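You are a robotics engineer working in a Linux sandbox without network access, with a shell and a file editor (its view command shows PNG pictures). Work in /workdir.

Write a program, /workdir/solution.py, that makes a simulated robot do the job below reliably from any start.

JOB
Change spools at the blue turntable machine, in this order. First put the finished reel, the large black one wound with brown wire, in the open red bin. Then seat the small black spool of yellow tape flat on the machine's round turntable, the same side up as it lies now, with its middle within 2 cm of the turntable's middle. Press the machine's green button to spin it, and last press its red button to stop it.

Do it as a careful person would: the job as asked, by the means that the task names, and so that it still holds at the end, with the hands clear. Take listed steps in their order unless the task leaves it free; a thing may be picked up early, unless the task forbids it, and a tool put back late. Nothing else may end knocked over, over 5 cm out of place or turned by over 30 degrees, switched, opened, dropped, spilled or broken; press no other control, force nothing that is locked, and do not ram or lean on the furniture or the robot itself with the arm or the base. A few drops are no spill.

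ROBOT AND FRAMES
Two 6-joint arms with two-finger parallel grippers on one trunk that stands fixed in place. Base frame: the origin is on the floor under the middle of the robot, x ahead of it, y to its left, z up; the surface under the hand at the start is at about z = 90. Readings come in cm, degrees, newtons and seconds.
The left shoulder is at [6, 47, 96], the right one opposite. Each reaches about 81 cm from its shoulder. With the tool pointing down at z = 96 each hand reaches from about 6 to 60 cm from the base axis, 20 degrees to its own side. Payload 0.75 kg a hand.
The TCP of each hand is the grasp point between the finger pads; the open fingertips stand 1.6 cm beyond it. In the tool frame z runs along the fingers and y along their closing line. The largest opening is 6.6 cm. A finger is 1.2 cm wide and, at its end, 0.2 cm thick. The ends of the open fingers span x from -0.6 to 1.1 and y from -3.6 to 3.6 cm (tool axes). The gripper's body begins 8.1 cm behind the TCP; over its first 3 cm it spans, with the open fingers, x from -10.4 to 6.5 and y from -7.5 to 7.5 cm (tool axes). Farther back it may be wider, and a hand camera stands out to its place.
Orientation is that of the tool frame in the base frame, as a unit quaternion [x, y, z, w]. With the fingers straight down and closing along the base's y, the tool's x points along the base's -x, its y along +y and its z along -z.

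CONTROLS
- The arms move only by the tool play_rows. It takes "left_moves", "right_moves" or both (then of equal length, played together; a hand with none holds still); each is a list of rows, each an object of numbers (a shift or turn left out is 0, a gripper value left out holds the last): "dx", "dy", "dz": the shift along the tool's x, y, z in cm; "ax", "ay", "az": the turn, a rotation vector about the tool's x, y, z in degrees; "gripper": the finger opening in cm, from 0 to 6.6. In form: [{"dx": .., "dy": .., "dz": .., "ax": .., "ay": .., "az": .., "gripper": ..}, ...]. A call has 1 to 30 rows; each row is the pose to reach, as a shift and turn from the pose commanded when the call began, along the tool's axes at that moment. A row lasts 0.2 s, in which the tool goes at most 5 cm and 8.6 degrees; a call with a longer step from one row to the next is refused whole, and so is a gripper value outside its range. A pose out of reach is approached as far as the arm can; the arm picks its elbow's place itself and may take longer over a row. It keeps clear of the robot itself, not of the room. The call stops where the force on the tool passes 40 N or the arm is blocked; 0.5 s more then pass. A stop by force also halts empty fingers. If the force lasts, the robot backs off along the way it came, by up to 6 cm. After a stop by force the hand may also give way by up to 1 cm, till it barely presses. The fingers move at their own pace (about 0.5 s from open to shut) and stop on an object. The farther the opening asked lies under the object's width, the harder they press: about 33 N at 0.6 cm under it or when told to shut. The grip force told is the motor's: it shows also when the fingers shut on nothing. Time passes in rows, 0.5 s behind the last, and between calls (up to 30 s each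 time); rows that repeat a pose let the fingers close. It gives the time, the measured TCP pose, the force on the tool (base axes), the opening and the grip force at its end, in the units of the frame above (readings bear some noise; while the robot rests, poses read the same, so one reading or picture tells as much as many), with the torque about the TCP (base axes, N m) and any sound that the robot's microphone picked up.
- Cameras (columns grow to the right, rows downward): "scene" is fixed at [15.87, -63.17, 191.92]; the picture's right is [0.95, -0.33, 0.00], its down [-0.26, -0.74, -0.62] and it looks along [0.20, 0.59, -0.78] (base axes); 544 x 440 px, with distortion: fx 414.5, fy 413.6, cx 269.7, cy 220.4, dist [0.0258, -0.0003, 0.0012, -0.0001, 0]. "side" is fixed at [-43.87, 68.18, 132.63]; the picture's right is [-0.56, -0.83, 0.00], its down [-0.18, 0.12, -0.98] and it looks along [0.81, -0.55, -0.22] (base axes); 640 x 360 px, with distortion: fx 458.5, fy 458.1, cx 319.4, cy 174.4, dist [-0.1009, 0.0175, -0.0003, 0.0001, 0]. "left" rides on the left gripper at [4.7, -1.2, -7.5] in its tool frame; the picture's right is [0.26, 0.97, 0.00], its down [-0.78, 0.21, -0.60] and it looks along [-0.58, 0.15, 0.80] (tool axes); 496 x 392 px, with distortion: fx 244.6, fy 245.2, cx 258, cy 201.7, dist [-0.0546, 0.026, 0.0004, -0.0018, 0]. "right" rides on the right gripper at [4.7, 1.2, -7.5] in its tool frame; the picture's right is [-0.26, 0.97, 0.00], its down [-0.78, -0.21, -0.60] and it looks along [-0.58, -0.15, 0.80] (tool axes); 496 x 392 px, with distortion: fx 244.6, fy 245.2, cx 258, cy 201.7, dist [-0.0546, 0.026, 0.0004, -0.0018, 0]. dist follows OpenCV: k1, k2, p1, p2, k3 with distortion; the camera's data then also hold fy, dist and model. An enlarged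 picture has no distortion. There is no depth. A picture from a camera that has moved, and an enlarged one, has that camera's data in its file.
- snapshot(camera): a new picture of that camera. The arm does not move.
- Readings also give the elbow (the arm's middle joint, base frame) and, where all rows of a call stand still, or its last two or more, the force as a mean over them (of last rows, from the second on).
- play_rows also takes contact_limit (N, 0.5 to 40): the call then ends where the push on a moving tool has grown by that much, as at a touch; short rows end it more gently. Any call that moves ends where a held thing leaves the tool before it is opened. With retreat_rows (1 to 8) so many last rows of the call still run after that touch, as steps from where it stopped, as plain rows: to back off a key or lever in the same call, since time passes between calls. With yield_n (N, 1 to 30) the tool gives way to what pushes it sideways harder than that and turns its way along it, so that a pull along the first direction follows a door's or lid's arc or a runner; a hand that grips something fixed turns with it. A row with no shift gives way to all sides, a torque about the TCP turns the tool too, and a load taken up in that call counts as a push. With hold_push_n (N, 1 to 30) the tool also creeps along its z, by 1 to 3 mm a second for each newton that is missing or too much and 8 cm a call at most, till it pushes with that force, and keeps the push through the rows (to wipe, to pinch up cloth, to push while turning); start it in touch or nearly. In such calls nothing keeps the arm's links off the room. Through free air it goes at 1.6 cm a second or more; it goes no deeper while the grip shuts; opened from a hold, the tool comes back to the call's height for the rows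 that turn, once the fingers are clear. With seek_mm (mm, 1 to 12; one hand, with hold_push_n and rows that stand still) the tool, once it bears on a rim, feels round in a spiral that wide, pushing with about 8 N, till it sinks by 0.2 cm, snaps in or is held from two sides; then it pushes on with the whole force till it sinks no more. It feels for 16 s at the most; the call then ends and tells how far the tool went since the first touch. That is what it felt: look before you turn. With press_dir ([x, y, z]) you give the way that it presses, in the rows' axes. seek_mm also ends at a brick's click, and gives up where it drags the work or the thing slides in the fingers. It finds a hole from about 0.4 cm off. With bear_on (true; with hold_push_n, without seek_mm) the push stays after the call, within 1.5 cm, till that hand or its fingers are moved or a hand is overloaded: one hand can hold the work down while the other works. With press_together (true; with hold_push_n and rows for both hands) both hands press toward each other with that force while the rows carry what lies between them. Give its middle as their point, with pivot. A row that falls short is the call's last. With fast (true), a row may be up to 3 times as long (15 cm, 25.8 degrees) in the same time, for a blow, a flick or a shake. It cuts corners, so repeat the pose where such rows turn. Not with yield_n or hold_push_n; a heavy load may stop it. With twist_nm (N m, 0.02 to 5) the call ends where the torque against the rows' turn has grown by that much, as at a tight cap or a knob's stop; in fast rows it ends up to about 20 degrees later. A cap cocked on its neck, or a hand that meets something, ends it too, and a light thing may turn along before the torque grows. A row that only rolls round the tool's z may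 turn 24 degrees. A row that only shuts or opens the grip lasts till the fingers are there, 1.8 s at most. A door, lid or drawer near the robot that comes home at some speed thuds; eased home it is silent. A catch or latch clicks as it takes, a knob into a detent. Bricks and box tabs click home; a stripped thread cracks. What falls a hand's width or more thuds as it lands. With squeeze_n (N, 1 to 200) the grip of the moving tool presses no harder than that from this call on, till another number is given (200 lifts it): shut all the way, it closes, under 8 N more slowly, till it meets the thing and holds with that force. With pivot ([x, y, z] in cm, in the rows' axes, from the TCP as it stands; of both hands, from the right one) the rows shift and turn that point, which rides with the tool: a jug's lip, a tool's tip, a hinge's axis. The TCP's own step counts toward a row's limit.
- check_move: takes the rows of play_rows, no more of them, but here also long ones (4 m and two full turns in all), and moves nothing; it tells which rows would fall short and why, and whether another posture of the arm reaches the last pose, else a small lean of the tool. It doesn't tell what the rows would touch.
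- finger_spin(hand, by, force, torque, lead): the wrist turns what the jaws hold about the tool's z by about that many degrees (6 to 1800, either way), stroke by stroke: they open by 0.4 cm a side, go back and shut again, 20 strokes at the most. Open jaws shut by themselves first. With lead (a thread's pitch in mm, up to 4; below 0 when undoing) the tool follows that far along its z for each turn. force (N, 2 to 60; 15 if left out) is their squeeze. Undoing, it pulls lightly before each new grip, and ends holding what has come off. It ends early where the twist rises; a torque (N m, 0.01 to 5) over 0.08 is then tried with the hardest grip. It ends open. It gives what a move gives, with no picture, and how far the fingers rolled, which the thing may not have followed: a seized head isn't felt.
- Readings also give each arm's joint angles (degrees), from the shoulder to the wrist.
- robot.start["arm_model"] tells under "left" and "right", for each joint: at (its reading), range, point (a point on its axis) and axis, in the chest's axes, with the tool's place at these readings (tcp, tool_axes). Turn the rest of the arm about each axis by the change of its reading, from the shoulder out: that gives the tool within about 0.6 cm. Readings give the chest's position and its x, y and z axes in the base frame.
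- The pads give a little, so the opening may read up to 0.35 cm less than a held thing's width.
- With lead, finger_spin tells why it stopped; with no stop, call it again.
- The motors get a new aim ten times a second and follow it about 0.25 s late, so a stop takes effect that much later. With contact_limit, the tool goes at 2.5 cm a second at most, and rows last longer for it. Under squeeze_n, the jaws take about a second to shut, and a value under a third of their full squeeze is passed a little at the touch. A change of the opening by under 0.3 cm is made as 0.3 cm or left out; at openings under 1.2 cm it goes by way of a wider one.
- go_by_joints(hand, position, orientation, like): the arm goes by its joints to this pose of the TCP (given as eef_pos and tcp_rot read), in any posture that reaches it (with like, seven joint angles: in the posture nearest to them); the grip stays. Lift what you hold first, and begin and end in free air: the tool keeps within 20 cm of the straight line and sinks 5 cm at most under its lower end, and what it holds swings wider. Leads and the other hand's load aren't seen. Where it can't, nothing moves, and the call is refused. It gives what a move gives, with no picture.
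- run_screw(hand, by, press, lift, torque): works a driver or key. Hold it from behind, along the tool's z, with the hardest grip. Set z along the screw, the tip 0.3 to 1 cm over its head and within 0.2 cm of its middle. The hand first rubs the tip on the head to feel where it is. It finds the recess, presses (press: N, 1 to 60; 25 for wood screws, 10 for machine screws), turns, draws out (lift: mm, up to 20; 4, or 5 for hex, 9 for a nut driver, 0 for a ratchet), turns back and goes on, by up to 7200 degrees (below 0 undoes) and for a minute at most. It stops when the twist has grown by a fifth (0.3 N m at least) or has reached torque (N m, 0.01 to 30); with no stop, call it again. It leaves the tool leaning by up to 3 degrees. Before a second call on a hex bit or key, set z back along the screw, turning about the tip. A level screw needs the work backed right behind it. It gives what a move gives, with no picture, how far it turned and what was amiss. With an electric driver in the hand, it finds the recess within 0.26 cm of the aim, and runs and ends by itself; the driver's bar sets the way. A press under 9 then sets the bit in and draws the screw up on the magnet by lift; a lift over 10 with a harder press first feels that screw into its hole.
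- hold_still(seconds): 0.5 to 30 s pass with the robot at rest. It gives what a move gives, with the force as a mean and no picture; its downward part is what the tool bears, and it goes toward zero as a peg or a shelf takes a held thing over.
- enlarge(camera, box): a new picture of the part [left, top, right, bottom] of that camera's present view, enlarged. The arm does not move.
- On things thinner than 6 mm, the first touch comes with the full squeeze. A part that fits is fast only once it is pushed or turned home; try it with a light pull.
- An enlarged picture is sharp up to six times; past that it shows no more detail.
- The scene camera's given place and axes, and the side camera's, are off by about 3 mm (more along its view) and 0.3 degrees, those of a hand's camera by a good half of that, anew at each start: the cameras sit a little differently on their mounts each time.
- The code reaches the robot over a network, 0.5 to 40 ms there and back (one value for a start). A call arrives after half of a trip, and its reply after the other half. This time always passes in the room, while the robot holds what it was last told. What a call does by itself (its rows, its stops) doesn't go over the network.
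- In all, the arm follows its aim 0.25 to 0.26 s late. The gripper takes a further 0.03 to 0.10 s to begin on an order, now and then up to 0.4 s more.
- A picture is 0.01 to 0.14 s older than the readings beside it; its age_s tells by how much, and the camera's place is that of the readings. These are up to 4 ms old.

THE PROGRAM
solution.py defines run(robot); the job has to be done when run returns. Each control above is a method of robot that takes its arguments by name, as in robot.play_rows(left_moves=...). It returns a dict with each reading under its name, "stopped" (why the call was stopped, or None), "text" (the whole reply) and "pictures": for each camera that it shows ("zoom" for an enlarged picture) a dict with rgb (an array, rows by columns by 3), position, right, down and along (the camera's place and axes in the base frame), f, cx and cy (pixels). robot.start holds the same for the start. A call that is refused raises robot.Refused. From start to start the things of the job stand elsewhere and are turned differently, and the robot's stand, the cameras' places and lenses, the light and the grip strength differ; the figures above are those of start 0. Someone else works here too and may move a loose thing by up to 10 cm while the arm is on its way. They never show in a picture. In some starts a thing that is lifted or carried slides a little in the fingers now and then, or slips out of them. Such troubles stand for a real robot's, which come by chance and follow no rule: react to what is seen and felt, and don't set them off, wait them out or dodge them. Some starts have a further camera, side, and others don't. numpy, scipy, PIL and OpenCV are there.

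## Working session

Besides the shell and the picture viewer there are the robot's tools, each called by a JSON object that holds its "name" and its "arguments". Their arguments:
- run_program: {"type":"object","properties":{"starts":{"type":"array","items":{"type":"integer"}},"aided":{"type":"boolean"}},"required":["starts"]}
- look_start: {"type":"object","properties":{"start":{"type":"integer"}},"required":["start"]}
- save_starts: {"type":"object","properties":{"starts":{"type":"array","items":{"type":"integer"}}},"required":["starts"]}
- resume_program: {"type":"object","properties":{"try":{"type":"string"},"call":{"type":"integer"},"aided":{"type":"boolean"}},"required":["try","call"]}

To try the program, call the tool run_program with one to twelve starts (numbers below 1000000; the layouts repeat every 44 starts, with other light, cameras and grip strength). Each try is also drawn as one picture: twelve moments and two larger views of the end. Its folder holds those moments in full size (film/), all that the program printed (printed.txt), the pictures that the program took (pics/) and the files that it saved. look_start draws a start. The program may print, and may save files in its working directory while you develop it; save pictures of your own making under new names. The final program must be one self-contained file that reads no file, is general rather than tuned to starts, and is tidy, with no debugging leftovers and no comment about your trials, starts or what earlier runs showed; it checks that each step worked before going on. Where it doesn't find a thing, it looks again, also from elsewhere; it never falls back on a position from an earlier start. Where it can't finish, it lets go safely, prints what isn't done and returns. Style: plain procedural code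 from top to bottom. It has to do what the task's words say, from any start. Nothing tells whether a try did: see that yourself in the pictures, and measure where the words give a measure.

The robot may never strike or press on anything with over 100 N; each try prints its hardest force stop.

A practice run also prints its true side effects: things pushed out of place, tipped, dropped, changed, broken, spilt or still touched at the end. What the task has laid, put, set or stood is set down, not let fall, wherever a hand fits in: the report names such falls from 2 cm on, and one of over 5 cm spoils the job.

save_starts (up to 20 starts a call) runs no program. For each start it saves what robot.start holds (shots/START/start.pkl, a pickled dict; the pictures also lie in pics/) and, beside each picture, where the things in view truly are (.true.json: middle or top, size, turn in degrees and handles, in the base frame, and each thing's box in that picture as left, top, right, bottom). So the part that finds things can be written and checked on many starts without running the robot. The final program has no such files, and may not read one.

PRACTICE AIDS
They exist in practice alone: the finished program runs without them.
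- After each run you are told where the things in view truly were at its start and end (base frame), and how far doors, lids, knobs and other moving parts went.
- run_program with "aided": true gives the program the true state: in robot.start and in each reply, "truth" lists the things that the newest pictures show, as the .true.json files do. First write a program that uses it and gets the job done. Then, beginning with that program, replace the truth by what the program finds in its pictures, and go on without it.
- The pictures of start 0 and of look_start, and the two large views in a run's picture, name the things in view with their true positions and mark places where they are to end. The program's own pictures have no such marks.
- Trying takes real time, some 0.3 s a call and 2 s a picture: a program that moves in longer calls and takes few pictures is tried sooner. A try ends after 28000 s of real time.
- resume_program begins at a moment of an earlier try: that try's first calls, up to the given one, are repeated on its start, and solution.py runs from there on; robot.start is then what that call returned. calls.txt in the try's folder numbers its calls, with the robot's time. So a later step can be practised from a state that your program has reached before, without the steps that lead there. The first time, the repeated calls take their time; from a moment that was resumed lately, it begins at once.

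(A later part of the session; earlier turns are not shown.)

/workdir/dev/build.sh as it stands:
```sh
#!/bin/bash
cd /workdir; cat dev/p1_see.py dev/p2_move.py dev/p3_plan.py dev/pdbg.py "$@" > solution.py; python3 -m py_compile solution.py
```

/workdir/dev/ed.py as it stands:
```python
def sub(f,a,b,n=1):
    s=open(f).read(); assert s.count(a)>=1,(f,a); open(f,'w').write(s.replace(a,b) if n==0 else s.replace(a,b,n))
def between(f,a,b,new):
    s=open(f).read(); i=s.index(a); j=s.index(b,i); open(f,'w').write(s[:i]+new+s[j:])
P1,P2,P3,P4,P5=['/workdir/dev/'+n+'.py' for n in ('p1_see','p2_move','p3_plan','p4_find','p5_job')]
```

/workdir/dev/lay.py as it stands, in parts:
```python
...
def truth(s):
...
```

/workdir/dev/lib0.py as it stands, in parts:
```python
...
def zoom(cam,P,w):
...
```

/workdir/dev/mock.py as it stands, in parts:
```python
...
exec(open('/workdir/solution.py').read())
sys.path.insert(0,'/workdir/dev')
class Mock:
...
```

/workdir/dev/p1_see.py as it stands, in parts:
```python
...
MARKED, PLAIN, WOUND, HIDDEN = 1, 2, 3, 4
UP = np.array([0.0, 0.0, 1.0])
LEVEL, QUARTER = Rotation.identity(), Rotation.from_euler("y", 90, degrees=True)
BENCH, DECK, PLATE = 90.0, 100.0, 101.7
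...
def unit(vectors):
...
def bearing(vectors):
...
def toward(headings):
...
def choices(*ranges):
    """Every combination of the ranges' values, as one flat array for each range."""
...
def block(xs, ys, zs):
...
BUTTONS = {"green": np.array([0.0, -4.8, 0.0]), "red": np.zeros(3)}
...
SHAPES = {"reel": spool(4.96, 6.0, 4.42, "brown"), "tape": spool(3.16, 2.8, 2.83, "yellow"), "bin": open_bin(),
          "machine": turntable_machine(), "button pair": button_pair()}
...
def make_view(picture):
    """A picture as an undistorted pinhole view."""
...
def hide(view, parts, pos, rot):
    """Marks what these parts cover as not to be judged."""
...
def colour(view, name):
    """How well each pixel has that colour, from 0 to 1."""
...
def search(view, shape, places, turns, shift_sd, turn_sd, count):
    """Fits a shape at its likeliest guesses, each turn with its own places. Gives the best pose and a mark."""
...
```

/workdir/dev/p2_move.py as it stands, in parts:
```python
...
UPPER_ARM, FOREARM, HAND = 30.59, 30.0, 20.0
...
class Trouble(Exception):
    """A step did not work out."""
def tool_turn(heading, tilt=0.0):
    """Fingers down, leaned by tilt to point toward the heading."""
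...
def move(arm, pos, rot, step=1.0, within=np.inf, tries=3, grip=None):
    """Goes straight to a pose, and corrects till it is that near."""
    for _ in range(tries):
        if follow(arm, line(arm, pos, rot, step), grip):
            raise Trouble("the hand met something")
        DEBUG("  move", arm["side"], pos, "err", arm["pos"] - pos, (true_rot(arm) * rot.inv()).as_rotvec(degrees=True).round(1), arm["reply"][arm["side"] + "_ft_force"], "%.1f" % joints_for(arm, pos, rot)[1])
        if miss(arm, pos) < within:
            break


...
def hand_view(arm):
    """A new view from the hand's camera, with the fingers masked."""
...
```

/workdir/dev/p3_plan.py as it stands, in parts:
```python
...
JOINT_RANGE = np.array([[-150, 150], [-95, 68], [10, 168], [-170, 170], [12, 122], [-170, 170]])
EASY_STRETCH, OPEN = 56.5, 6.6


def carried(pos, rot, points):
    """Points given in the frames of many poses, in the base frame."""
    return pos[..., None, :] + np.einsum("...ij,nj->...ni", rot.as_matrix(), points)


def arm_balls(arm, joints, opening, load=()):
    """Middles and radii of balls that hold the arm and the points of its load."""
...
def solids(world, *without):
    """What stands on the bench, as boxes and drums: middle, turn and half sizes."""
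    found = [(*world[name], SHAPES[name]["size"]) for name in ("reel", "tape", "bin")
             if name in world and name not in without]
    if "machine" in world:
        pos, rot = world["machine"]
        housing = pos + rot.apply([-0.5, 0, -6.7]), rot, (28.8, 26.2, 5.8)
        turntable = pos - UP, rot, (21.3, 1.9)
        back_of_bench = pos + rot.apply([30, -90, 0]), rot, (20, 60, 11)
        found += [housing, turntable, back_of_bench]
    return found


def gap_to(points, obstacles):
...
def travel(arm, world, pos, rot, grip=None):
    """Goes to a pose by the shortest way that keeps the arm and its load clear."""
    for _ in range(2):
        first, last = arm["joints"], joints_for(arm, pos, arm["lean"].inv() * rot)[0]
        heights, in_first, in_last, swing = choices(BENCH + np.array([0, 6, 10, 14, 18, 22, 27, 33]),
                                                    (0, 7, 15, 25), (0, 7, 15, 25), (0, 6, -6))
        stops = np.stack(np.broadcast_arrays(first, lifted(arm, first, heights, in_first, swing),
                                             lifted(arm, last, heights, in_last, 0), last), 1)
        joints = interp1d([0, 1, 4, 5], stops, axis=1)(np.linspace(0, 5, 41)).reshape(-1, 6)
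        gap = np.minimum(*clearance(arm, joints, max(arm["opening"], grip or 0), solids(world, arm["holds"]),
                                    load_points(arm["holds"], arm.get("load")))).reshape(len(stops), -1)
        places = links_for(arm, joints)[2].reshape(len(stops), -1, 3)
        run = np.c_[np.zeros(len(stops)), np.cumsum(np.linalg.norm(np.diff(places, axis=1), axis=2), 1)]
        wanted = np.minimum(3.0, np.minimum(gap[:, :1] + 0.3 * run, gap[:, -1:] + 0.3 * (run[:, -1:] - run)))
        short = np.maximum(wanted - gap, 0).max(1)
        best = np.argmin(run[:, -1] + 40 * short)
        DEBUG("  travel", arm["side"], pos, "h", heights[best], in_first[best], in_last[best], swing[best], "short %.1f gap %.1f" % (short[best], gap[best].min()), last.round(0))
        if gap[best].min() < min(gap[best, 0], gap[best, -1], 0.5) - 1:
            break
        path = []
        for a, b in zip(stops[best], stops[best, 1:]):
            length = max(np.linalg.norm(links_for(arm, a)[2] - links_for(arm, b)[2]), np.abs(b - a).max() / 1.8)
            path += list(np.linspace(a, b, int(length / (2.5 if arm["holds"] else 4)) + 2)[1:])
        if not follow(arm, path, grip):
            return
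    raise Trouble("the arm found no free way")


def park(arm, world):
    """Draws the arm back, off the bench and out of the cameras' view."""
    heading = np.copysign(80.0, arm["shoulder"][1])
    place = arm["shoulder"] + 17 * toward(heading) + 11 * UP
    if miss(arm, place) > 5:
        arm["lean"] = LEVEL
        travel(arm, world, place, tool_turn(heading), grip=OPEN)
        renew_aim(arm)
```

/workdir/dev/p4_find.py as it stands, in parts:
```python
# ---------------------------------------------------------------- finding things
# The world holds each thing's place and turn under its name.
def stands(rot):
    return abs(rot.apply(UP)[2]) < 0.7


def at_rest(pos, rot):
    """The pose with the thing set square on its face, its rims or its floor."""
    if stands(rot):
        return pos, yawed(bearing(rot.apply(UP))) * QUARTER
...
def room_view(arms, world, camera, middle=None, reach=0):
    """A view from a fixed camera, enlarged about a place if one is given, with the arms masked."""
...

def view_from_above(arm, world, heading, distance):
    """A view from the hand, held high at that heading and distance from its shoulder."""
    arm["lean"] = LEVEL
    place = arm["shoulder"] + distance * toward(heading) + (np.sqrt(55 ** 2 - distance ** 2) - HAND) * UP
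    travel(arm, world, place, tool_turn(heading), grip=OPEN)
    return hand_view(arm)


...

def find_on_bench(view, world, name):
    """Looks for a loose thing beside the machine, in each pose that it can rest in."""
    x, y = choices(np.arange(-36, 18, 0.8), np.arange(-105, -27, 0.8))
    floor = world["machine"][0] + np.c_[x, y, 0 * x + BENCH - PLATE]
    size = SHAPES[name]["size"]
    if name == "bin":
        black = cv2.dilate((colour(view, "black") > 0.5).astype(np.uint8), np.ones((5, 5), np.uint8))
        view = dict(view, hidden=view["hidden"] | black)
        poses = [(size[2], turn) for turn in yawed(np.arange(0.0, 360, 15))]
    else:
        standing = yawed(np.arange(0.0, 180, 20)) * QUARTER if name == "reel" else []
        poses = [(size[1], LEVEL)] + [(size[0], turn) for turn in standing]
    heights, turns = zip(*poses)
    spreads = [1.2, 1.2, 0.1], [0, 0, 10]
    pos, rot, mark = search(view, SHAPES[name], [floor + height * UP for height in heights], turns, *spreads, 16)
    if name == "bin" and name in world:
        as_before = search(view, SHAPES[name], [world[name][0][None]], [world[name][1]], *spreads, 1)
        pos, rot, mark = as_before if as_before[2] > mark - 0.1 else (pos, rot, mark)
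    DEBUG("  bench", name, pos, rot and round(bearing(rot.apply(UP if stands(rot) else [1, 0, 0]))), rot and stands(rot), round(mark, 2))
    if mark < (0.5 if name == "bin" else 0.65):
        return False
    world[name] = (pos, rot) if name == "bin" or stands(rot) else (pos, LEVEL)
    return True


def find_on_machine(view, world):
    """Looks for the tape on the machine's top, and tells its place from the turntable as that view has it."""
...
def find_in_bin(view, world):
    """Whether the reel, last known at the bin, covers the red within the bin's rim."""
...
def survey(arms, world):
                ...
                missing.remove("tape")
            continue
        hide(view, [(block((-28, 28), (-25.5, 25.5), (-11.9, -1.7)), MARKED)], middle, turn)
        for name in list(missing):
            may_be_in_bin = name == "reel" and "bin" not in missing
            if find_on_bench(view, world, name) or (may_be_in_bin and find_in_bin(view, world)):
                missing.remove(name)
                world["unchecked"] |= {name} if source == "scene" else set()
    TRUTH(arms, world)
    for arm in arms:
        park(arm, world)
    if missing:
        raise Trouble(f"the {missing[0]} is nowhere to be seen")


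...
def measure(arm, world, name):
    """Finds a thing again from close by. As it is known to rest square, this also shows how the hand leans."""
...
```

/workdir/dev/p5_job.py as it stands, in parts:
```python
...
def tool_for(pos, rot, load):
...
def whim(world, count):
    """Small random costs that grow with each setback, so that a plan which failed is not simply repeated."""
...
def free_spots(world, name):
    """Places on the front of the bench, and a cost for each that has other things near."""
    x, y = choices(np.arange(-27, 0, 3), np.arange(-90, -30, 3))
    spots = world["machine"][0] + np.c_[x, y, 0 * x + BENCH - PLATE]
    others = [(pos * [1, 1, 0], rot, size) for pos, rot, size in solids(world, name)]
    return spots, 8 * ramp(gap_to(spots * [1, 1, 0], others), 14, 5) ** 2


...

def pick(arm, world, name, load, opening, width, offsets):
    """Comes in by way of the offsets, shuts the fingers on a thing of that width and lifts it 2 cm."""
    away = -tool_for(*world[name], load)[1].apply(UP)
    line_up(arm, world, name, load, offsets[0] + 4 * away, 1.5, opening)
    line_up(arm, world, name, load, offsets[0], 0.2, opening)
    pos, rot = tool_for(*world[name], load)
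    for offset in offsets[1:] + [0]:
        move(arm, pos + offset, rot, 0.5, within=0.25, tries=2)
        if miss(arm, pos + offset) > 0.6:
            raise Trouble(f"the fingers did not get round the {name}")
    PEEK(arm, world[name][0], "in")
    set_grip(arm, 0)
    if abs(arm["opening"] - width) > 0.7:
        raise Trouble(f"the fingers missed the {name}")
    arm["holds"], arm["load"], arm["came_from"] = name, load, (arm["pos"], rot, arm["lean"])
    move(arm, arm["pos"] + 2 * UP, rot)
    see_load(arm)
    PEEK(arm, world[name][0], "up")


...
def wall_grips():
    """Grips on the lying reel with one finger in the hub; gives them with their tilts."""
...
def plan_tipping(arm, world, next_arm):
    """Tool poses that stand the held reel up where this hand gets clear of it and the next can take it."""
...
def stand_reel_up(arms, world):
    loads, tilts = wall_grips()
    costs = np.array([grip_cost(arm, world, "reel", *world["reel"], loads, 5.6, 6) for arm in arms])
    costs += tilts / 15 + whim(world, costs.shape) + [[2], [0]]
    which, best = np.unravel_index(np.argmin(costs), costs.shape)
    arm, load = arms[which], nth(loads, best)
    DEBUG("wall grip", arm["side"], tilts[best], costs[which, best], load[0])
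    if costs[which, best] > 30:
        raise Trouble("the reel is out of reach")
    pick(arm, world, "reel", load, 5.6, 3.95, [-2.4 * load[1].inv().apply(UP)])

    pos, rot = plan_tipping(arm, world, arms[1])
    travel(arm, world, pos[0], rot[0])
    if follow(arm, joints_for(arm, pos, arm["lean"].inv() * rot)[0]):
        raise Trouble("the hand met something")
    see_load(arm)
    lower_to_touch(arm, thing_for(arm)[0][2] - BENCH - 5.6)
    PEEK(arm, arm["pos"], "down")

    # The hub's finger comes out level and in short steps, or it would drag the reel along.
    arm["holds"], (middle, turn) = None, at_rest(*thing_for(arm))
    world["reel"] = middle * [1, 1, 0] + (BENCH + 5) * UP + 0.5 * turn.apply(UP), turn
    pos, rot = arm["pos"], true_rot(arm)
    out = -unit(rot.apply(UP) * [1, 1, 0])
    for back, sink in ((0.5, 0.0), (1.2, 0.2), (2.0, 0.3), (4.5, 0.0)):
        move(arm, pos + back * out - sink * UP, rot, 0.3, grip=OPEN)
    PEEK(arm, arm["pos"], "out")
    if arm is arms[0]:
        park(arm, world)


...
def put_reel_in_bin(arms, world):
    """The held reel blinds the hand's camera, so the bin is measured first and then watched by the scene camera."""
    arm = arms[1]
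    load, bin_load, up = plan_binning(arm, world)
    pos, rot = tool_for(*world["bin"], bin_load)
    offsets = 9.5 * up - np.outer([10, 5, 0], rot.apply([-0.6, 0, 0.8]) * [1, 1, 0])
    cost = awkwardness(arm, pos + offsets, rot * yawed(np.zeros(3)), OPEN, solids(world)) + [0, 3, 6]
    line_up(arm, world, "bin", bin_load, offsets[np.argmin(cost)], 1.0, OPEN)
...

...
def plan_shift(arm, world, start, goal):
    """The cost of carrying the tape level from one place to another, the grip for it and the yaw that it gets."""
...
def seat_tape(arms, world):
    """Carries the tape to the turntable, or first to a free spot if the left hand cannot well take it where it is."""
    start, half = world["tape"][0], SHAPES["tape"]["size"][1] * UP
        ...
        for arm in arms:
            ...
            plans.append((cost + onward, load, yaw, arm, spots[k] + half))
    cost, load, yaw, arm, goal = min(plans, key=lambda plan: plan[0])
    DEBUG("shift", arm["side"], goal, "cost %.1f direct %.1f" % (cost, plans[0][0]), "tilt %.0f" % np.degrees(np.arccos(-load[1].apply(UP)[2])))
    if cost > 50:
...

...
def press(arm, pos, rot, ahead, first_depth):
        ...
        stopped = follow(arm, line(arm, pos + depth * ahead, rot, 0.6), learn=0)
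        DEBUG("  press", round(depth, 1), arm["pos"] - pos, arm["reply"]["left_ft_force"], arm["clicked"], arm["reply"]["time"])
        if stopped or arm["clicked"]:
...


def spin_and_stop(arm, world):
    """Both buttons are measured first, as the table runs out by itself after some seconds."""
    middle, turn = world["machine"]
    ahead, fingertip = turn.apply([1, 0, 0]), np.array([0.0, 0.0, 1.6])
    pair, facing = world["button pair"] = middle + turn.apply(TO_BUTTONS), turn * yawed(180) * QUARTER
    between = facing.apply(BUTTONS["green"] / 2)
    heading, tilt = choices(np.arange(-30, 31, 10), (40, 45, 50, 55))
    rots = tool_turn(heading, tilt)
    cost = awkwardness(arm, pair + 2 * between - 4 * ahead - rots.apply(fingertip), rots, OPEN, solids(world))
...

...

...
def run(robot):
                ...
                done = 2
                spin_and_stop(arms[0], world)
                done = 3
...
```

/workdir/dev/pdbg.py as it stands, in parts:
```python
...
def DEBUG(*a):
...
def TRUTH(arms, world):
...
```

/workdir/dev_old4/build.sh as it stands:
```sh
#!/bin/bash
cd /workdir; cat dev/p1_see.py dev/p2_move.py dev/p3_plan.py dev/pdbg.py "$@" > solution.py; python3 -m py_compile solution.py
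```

View /tmp/m.png

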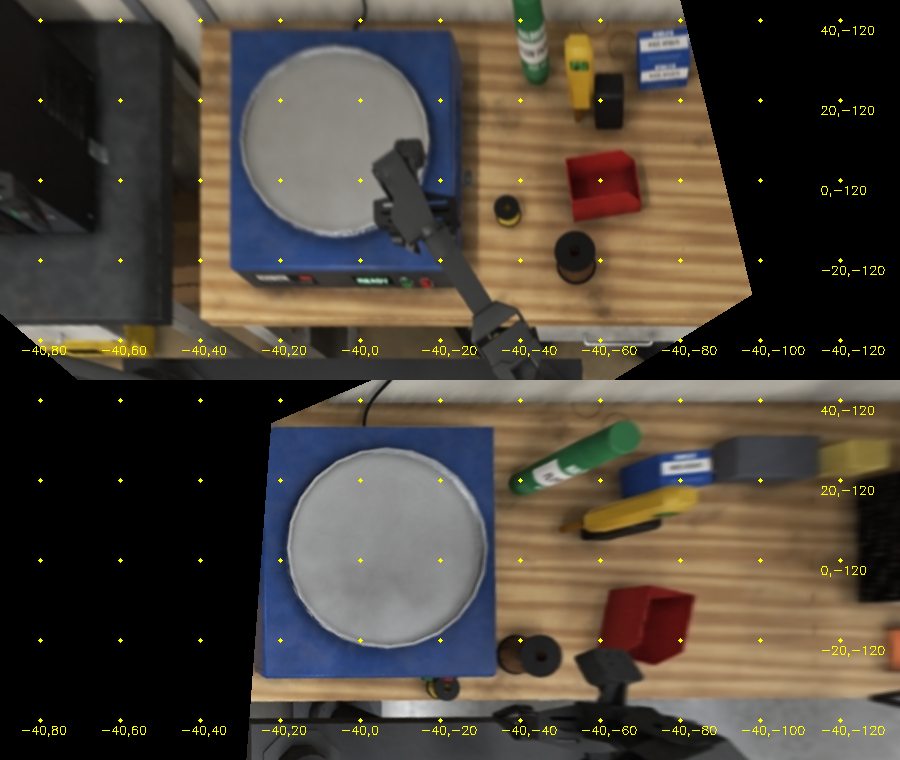

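```bash
cd /workdir && cp -r dev dev_old5 && cat > /tmp/e.py <<'EOF'
import sys; sys.path.insert(0,'/workdir/dev')
from ed import *
# ---- obstacles and carrying
between(P3,'''        housing = pos + rot''','''    return found''','''        found += [(pos + rot.apply(middle), rot, size) for middle, size in FIXTURES]
''')
sub(P3,'''EASY_STRETCH, OPEN = 56.5, 6.6
''','''EASY_STRETCH, OPEN = 56.5, 6.6
# From the middle of the turntable: the bench's front edge, and the middles and half sizes of what is fixed.
FRONT_EDGE = -35.0
FIXTURES = [([0, 0, -6.7], (28.1, 26.2, 5.8)),      # the machine's housing
            ([-28, -16, -6.7], (1.4, 4, 1.6)),      # its buttons
            ([0, 0, -1], (21.3, 1.9)),              # its turntable
            ([30, -90, 0], (20, 60, 11)),           # the stores at the back of the bench
            ([15, 90, 20], (33, 32, 35))]           # the cabinet on the next bench
''')
sub(P3,'''        best = np.argmin(run[:, -1] + 40 * short)
''','''        cost = run[:, -1] + 40 * short
        if arm["holds"]:
            cost += 10 * np.maximum(world["machine"][0][0] + FRONT_EDGE + 4 - places[..., 0], 0).max(1)
        best = np.argmin(cost)
''')
sub(P3,'''"short %.1f gap %.1f" % (short[best], gap[best].min())''','''"short %.1f gap %.1f" % (short[best], gap[best].min()), "edge %.1f" % (places[best, :, 0].min() - world["machine"][0][0] - FRONT_EDGE) if arm["holds"] else ""''')
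sub(P3,'''"""Goes to a pose by the shortest way that keeps the arm and its load clear."""''','''"""Goes to a pose by the shortest way that keeps the arm clear of things and its load over the bench."""''')
sub(P3,'''def park(arm, world):''','''def nearest(arms, place):
    return min(arms, key=lambda arm: np.linalg.norm(place - arm["shoulder"]))


def park(arm, world):''')

# ---- looking
between(P4,'def view_from_above(','def find_on_bench(','''def view_from_above(arms, world, place):
    """A view of a place from the nearer hand, held high."""
    arm = nearest(arms, place)
    for other in arms:
        if other is not arm:
            park(other, world)
    way = (place - arm["shoulder"]) * [1, 1, 0]
    distance = np.clip(np.linalg.norm(way) - 4, 24, 42 if way @ way < 50 ** 2 else 33)
    arm["lean"] = LEVEL
    travel(arm, world, arm["shoulder"] + distance * unit(way) + (np.sqrt(55 ** 2 - distance ** 2) - HAND) * UP,
           tool_turn(bearing(way)), grip=OPEN)
    return hand_view(arm)


def find_machine(arms, world, cameras):
    x, y = choices(np.arange(40, 95, 1.5), np.arange(-70, 71, 1.5))
    for source in cameras + [(62, across, PLATE) for across in (35, 55, 10, -10, -35)]:
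        view = room_view(arms, world, source) if source in cameras else view_from_above(arms, world, source)
        pos, rot, mark = search(view, SHAPES["machine"], [np.c_[x, y, 0 * x + PLATE]], [LEVEL], [3, 3, 0], [0, 0, 2], 3)
        DEBUG("machine", source, pos, round(mark, 2))
        if mark > 0.55:
            world["machine"] = pos, rot
            if source not in cameras:
                measure(nearest(arms, source), world, "machine")
            return
    raise Trouble("the machine is nowhere to be seen")


''')
sub(P4,'''    """Looks for a loose thing beside the machine, in each pose that it can rest in."""
    x, y = choices(np.arange(-36, 18, 0.8), np.arange(-105, -27, 0.8))
    floor = world["machine"][0] + np.c_[x, y, 0 * x + BENCH - PLATE]
    size = SHAPES[name]["size"]
''','''    """Looks for a loose thing all round the machine, in each pose that it can rest in."""
    size = SHAPES[name]["size"]
    x, y = choices(np.arange(FRONT_EDGE - 1, 18, 0.8), np.arange(-115, 41, 0.8))
    floor = world["machine"][0] + np.c_[x, y, 0 * x + BENCH - PLATE][np.maximum(-x - 2, np.abs(y)) > 24 + size[1]]
    view = dict(view, hidden=view["hidden"].copy())
    hide(view, [(block((-28, 28), (-25.5, 25.5), (-11.9, -1.7)), MARKED)], *world["machine"])
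''')
sub(P4,'''        black = cv2.dilate((colour(view, "black") > 0.5).astype(np.uint8), np.ones((5, 5), np.uint8))
        view = dict(view, hidden=view["hidden"] | black)
''','''        view["hidden"] |= cv2.dilate((colour(view, "black") > 0.5).astype(np.uint8), np.ones((5, 5), np.uint8))
''')
between(P4,'''    middle, turn = world["machine"]
    sources = ''','''    TRUTH(arms, world)''','''    sources = [(camera, area) for camera in cameras for area in WIDE_AREAS] + [("hand", area) for area in CLOSE_AREAS]
    missing = ["bin", "reel", "tape"]
    for source, area in sources:
        DEBUG("survey", source, area, missing)
        place = world["machine"][0] + [*area, -8]
        view = view_from_above(arms, world, place) if source == "hand" else room_view(arms, world, source, place, 33)
        for name in list(missing):
            if find_on_bench(view, world, name):
                world["unchecked"] |= {name} if source == "scene" else set()
                missing.remove(name)
            elif name == "reel" and "bin" not in missing and find_in_bin(view, world):
                missing.remove(name)
            elif name == "tape" and area == AT_MACHINE and find_on_machine(view, world):
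                missing.remove(name)
        if not missing:
            break
''')
sub(P4,'''# The world holds each thing's place and turn under its name.
''','''# The world holds each thing's place and turn under its name.
# Where the fixed cameras and the hands' cameras look, from the middle of the turntable.
AT_MACHINE = (-4, 0)
WIDE_AREAS = [(-8, -59), AT_MACHINE]
CLOSE_AREAS = [(-20, -80), (-20, -58), (-24, -38), (-3, -70), (-3, -42), (-32, -15), AT_MACHINE, (-32, 12), (-20, 33)]


''')

# ---- taking
sub(P5,'''def pick(arm, world''','''def way_out(world, name):
    """The least level shift after which a thing can rise freely, as from under the machine's buttons."""
    distance, heading = choices(np.arange(0, 4.1, 0.5), np.arange(0, 360, 22.5))
    shifts = distance[:, None] * toward(heading)
    points = world[name][0] + world[name][1].apply(SHAPES[name]["hull"]) + shifts[:, None] + 2 * UP
    gap = gap_to(points, solids(world, name)).min(1)
    return shifts[np.argmin(distance + 2 * np.maximum(-shifts[:, 0], 0) + 8 * np.maximum(0.8 - gap, 0))]


def pick(arm, world''')
sub(P5,'''    away = -tool_for(*world[name], load)[1].apply(UP)
''','''    away, out = -tool_for(*world[name], load)[1].apply(UP), way_out(world, name)
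''')
sub(P5,'''    arm["holds"], arm["load"], arm["came_from"] = name, load, (arm["pos"], rot, arm["lean"])
    move(arm, arm["pos"] + 2 * UP, rot)
''','''    free = arm["pos"] + out
    arm["holds"], arm["load"], arm["came_from"] = name, load, (free, rot, arm["lean"])
    for lift in (0.4, 2) if out.any() else (2,):
        move(arm, free + lift * UP, rot)
''')
sub(P5,'''    loads, tilts = wall_grips()
''','''    binner, (loads, tilts) = nearest(arms, world["bin"][0]), wall_grips()
''')
sub(P5,'''whim(world, costs.shape) + [[2], [0]]''','''whim(world, costs.shape) + [[2 * (arm is not binner)] for arm in arms]''')
sub(P5,'plan_tipping(arm, world, arms[1])','plan_tipping(arm, world, binner)')
sub(P5,'''    if arm is arms[0]:
        park(arm, world)''','''    if arm is not binner:
        park(arm, world)''')
sub(P5,'''    arm = arms[1]
    load, bin_load, up''','''    arm = nearest(arms, world["bin"][0])
    load, bin_load, up''')
between(P5,'''    """Carries the tape to the turntable, or first''','''    cost, load, yaw, arm, goal = min''','''    """Carries the tape to the turntable, or first to a free spot if no hand can well do so from where it lies."""
    start, half = world["tape"][0], SHAPES["tape"]["size"][1] * UP
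    goal = world["machine"][0] + half
    plans = [(*plan_shift(arm, world, start, goal), arm, goal) for arm in arms]
    seater, (spots, crowding) = nearest(arms, goal), free_spots(world, "tape")
    for k in np.argsort(crowding + 0.3 * np.linalg.norm(spots - seater["shoulder"], axis=1))[:10]:
        onward = plan_shift(seater, world, spots[k] + half, goal)[0] + crowding[k] + 2
        for arm in arms:
            cost, load, yaw = plan_shift(arm, world, start, spots[k] + half)
            plans.append((cost + onward, load, yaw, arm, spots[k] + half))
''')
sub(P5,'(cost, plans[0][0])','(cost, min(plans[0][0], plans[1][0]))')
sub(P5,'def spin_and_stop(arm, world):','def spin_and_stop(arms, world):')
sub(P5,'''    between = facing.apply(BUTTONS["green"] / 2)
''','''    between = facing.apply(BUTTONS["green"] / 2)
    arm = nearest(arms, pair + between)
''')
sub(P5,'spin_and_stop(arms[0], world)','spin_and_stop(arms, world)')
sub(P5,'''arm["reply"]["left_ft_force"]''','''arm["reply"][arm["side"] + "_ft_force"]''')
sub(P5,'''    x, y = choices(np.arange(-27, 0, 3), np.arange(-90, -30, 3))
''','''    x, y = choices(np.arange(FRONT_EDGE + 8, 0, 3), np.arange(-90, -30, 3))
''')
EOF
python3 /tmp/e.py; dev/build.sh dev/p4_find.py dev/p5_job.py && cat dev/plans.py && timeout 560 python3 dev/mock.py $(seq 0 43) | grep -v "^Done" | awk '{printf "%s ", $0; if (NR%6==0) print ""}'; cp /tmp/log.txt /tmp/log_all.txt; python3 dev/plans.py | cut -c1-170 | tail -14
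```

```text
import re,sys
row=''
for l in open('/tmp/log.txt'):
    w=l.split()
    if l.startswith('====='): print(row); row=w[1].rjust(2)
    elif l.startswith('wall'): row+=f' W {w[2][0]} t{float(w[3]):.0f} {float(w[4]):.1f}'
    elif l.startswith('tipping'): row+=' | T '+re.sub(r'\s+',' ',l[8:].strip())
    elif l.startswith('binning'): row+=f' | B t{float(w[2]):.0f} l{float(w[3]):.0f} {w[5]}'
    elif l.startswith('shift'): row+=' | S '+w[1][0]+' '+' '.join(w[-6:]).replace('cost ','').replace('direct ','d').replace('tilt ','t')
    elif l.startswith('TROUBLE'): row+=' !!'+l[8:30].strip()
    elif 'travel' in l:
        m=re.search(r'short ([\d.]+) gap ([-\d.]+)',l)
        if float(m[1])>1.2 or float(m[2])<0.3: row+=f' <s{m[1]} g{m[2]}>'
print(row)
0 calls 73 secs 9.1 1 calls 73 secs 9.1 2 calls 90 secs 11.9 3 calls 75 secs 9.2 4 calls 77 secs 9.2 5 calls 89 secs 12.0 
6 calls 74 secs 9.5 7 calls 74 secs 9.1 8 calls 91 secs 11.4 9 calls 74 secs 9.3 10 calls 73 secs 9.4 11 calls 71 secs 8.6 
12 calls 79 secs 8.4 13 calls 72 secs 8.8 14 calls 74 secs 8.0 15 calls 74 secs 9.0 16 calls 91 secs 10.9 17 calls 92 secs 11.3 
18 calls 73 secs 9.2 19 calls 72 secs 9.4 20 calls 71 secs 8.3 21 calls 74 secs 8.5 22 calls 74 secs 8.5 23 calls 73 secs 7.8 
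24 calls 90 secs 10.0 25 calls 79 secs 8.1 26 calls 92 secs 10.0 27 calls 75 secs 8.1 28 calls 89 secs 10.7 29 calls 75 secs 8.8 
30 calls 75 secs 8.1 31 calls 90 secs 10.1 32 calls 77 secs 8.0 33 calls 79 secs 8.4 34 calls 77 secs 8.2 35 calls 78 secs 7.9 
36 calls 75 secs 7.5 37 calls 74 secs 8.5 38 calls 77 secs 8.6 39 calls 74 secs 8.2 40 calls 71 secs 7.9 41 calls 74 secs 7.5 
42 calls 72 secs 8.0 43 calls 75 secs 8.1 30 W r t20 1.3 | T 3.8 [ 35.81 -14.5 101.04] | B t0 l0 2.9 | S l 5.6 d5.6 t40
31 W r t0 0.8 | T 3.4 [ 30.29 -11.99 101. ] | B t0 l0 2.8 | S r 8.0 d14.1 t40 | S l 4.1 d4.1 t30
32 W r t20 1.9 | T 5.8 [ 48.27 -55.1 101.04] | B t0 l-7 4.6 | S l 9.9 d9.9 t52
33 W l t0 2.7 | T 8.7 [ 30.12 10.73 101. ] | B t0 l0 3.0 | S l 5.0 d5.0 t30
34 W r t0 0.0 | T 4.8 [ 33.15 -18.52 101. ] | B t0 l0 2.8 | S l 5.3 d5.3 t30
35 W r t20 1.4 | T 8.7 [ 29.95 -13.92 101.04] | B t0 l0 2.8 | S l 5.0 d5.0 t30
36 W r t35 2.4 | T 6.3 [ 38.99 -45.28 101.05] | B t15 l0 3.9 | S l 8.2 d8.2 t46
37 W r t0 0.9 | T 4.3 [ 30.15 -17.52 101. ] | B t0 l0 2.7 | S l 6.4 d6.4 t30 <s1.6 g0.7>
38 W r t20 1.4 | T 5.7 [ 51.1 -43.18 101.04] | B t0 l0 3.0 | S l 4.4 d4.4 t30
39 W r t0 0.3 | T 2.7 [ 34.01 -16.71 101. ] | B t30 l0 6.0 | S l 4.6 d4.6 t30
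40 W r t0 0.0 | T 2.6 [ 33.29 -63.01 101. ] | B t15 l7 5.9 | S r 9.5 d9.5 t52
41 W r t35 2.4 | T 4.4 [ 34.63 -25.84 101.05] | B t0 l-7 4.7 | S l 4.0 d4.0 t30
42 W r t0 0.1 | T 4.6 [ 30.29 -10.99 101. ] | B t0 l0 2.8 | S l 4.0 d4.0 t30
43 W r t20 1.4 | T 8.5 [ 34.82 -17.1 101.04] | B t0 l0 2.7 | S l 13.6 d13.6 t52
```

```bash
cd /workdir && python3 dev/plans.py | grep "!!\|<s" | cut -c1-150; grep -c "" /tmp/log_all.txt; awk '/=====/{s=$2} /edge/{for(i=1;i<=NF;i++) if($i=="edge" && $(i+1)<3.5) printf "%s:%s ", s,$(i+1)}' /tmp/log_all.txt; echo; awk '/=====/{p=($2==35||$2==33)} p' /tmp/log_all.txt | grep -A14 "^shift" | cut -c1-150 | grep -v "press"; cat > dev/t_strip.py <<'EOF'
import sys,glob,json,time
for f in ('p1_see','p2_move','p3_plan','p4_find','p5_job'): exec(open(f'/workdir/dev/{f}.py').read())
sys.path.insert(0,'/workdir/dev'); from lay import truth
np.set_printoptions(precision=1,suppress=True)
DEBUG=lambda *a:print('   ',*a)
for s in (33,35):
    T=truth(s); print(s,T['label tape']['centre'])
    for f in sorted(glob.glob(f'runs/026_start{s}/pics/*zoom.png'))[:4]:
        pic=json.load(open(f[:-3]+'json')); pic['rgb']=cv2.imread(f)[...,::-1]
        w={'machine':(np.array(T['wheel balancer table top']['top']),LEVEL)}; t=time.time()
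        find_on_bench(make_view(pic),w,'tape'); print('     ',f[-12:],round(time.time()-t,1))
EOF
python3 dev/t_strip.py
```

```text
37 W r t0 0.9 | T 4.3 [ 30.15 -17.52 101. ] | B t0 l0 2.7 | S l 6.4 d6.4 t30 <s1.6 g0.7>
3310
10:2.9 19:2.5 21:1.5 27:3.3 29:1.7 32:3.2 33:-2.9 34:2.8 35:-1.3 43:2.1 
shift left [ 60.   50.  103.1] cost 5.0 direct 5.0 tilt 30
  travel left [24.12 25.78 99.12] h 100.0 7.0 15.0 -6.0 short 0.0 gap 4.3  [-70.  -7. 117.  32.  69. -92.]
  move left [24.12 25.78 99.12] err [-0.  0.  0.] [-0. -0.  0.] [0.2, 0.2, 0.1] 31.9
  move left [26.09 26.12 95.66] err [0. 0. 0.] [-0. -0.  0.] [0.2, 0.2, 0.1] 30.1
  move left [26.09 26.12 92.66] err [-0. -0.  0.] [-0. -0. -0.] [0.2, 0.2, 0.1] 28.5
  move left [28.65 26.57 92.66] err [ 0.  0. -0.] [0. 0. 0.] [0.2, 0.2, 0.1] 29.2
  grip 0 6.1 0.1 [28.65 26.57 92.66]
  move left [27.73 26.96 93.06] err [-0.  0.  0.] [-0.  0.  0.] [0.2, 0.2, 0.1] 28.7
  move left [27.73 26.96 94.66] err [-0.  0.  0.] [ 0.  0. -0.] [0.2, 0.2, 0.1] 29.5
offset [0. 0. 0.]
  travel left [ 59.85  50.   107.36] h 104.0 15.0 0.0 -6.0 short 0.8 gap 0.7 edge -2.9 [ 4. 27. 60. -2. 63.  4.]
  move left [ 59.85  50.   106.56] err [-0.  0.  0.] [ 0. -0. -0.] [0.2, 0.2, 0.1] 52.1
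  move left [ 59.85  50.   104.36] err [-0.  0. -0.] [-0.  0. -0.] [0.2, 0.2, 0.1] 50.9
  grip 6.6 6.6 0.1 [ 59.85  50.   104.36]
  move left [ 57.35  50.   108.69] err [-0.  0.  0.] [-0.  0.  0.] [0.2, 0.2, 0.1] 51.2
--
shift left [ 60.   35.  103.1] cost 5.0 direct 5.0 tilt 30
  travel left [23.82 13.98 99.12] h 104.0 7.0 25.0 -6.0 short 0.0 gap 5.2  [-77.  13.  95.  31.  73. -97.]
  move left [23.82 13.98 99.12] err [ 0.  0. -0.] [ 0. -0.  0.] [0.3, 0.3, 0.3] 41.1
  move left [25.79 14.32 95.66] err [ 0. -0.  0.] [-0. -0. -0.] [0.3, 0.3, 0.3] 39.6
  move left [25.79 14.32 92.66] err [ 0. -0.  0.] [-0.  0. -0.] [0.3, 0.3, 0.3] 38.5
  move left [28.35 14.77 92.66] err [ 0. -0.  0.] [-0. -0. -0.] [0.3, 0.3, 0.3] 38.8
  grip 0 6.1 0.0 [28.35 14.77 92.66]
  move left [27.4  12.46 93.06] err [ 0. -0.  0.] [-0. -0.  0.] [0.3, 0.3, 0.3] 40.7
  move left [27.4  12.46 94.66] err [ 0. -0. -0.] [ 0. -0.  0.] [0.3, 0.3, 0.3] 41.3
offset [0. 0. 0.]
  travel left [ 59.85  35.03 107.36] h 108.0 0.0 25.0 -6.0 short 0.6 gap 0.8 edge -1.3 [-13.  30.  56.   2.  64.  -3.]
  move left [ 59.85  35.03 106.56] err [-0.  0.  0.] [0. 0. 0.] [0.3, 0.3, 0.3] 53.1
  move left [ 59.85  35.03 104.36] err [ 0.  0. -0.] [ 0.  0. -0.] [0.3, 0.3, 0.3] 52.0
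  grip 6.6 6.6 0.0 [ 59.85  35.03 104.36]
  move left [ 57.39  35.46 108.69] err [ 0. -0.  0.] [ 0.  0. -0.] [0.3, 0.3, 0.3] 52.2
33 [28.8, 26.6, 91.4]
      bench tape [29.4 27.3 91.4] 0 False 0.72
      009_zoom.png 0.1
      bench tape [29.5 27.3 91.4] 1 False 0.96
      010_zoom.png 0.1
      bench tape [46.1  7.8 91.4] -1 False 0.2
      011_zoom.png 0.1
      bench tape [28.6 26.2 91.4] 0 False 0.92
      012_zoom.png 0.1
35 [28.5, 14.8, 91.4]
      bench tape [28.5 15.7 91.4] 1 False 0.99
      011_zoom.png 0.1
      bench tape [28.5 15.6 91.4] -1 False 0.96
      012_zoom.png 0.1
      bench tape [23.7 22.7 91.4] 1 False 0.2
      013_zoom.png 0.1
      bench tape [56.8 63.  91.4] 3 False 0.25
      014_zoom.png 0.1
```

```bash
cd /workdir && sed -i 's/cost += 10 \* np.maximum(world\["machine"\]/cost += 15 * np.maximum(world["machine"]/' dev/p3_plan.py && dev/build.sh dev/p4_find.py dev/p5_job.py && timeout 200 python3 dev/mock.py 33 35 21 && grep "edge" /tmp/log.txt | cut -c1-120
```

```text
Done.
33 calls 79 secs 8.2
Done.
35 calls 78 secs 7.3
Done.
21 calls 74 secs 7.7
  travel left [34.68 13.38 98.7 ] h 90.0 0.0 0.0 0.0 short 0.0 gap 1.8 edge 9.7 [-50.  28.  70.  -0.  82. -20.]
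  travel right [ 33.88 -14.92 109.2 ] h 112.0 7.0 0.0 -6.0 short 0.0 gap 1.8 edge 7.5 [ 49.  25.  54.   0. 101.  87.]
  travel left [ 59.85  50.   107.36] h 104.0 0.0 0.0 0.0 short 2.6 gap 0.3 edge 2.7 [ 4. 27. 60. -2. 63.  4.]
  travel right [ 28.68 -22.09 103.  ] h 104.0 7.0 0.0 0.0 short 0.0 gap 1.8 edge 3.7 [  42.   19.   77.    9.  102. -152
  travel right [ 43.44 -31.68 109.2 ] h 112.0 0.0 0.0 -6.0 short 0.0 gap 1.8 edge 7.4 [22. 21. 61.  0. 99. 35.]
  travel left [ 59.85  35.03 107.36] h 108.0 0.0 0.0 0.0 short 2.4 gap 0.6 edge 2.4 [-13.  30.  56.   2.  64.  -3.]
  travel right [ 40.32 -30.38  98.7 ] h 100.0 7.0 0.0 0.0 short 0.0 gap 1.8 edge 15.3 [  26.   17.   86.   -0.   77. -12
  travel right [ 42.45 -50.71 109.2 ] h 112.0 7.0 0.0 -6.0 short 0.0 gap 1.8 edge 12.1 [-6. 13. 71. -0. 96. -5.]
  travel left [ 59.85  35.03 107.36] h 108.0 0.0 15.0 0.0 short 1.2 gap 1.7 edge 6.7 [-13.  30.  56.   2.  64.  -3.]
```

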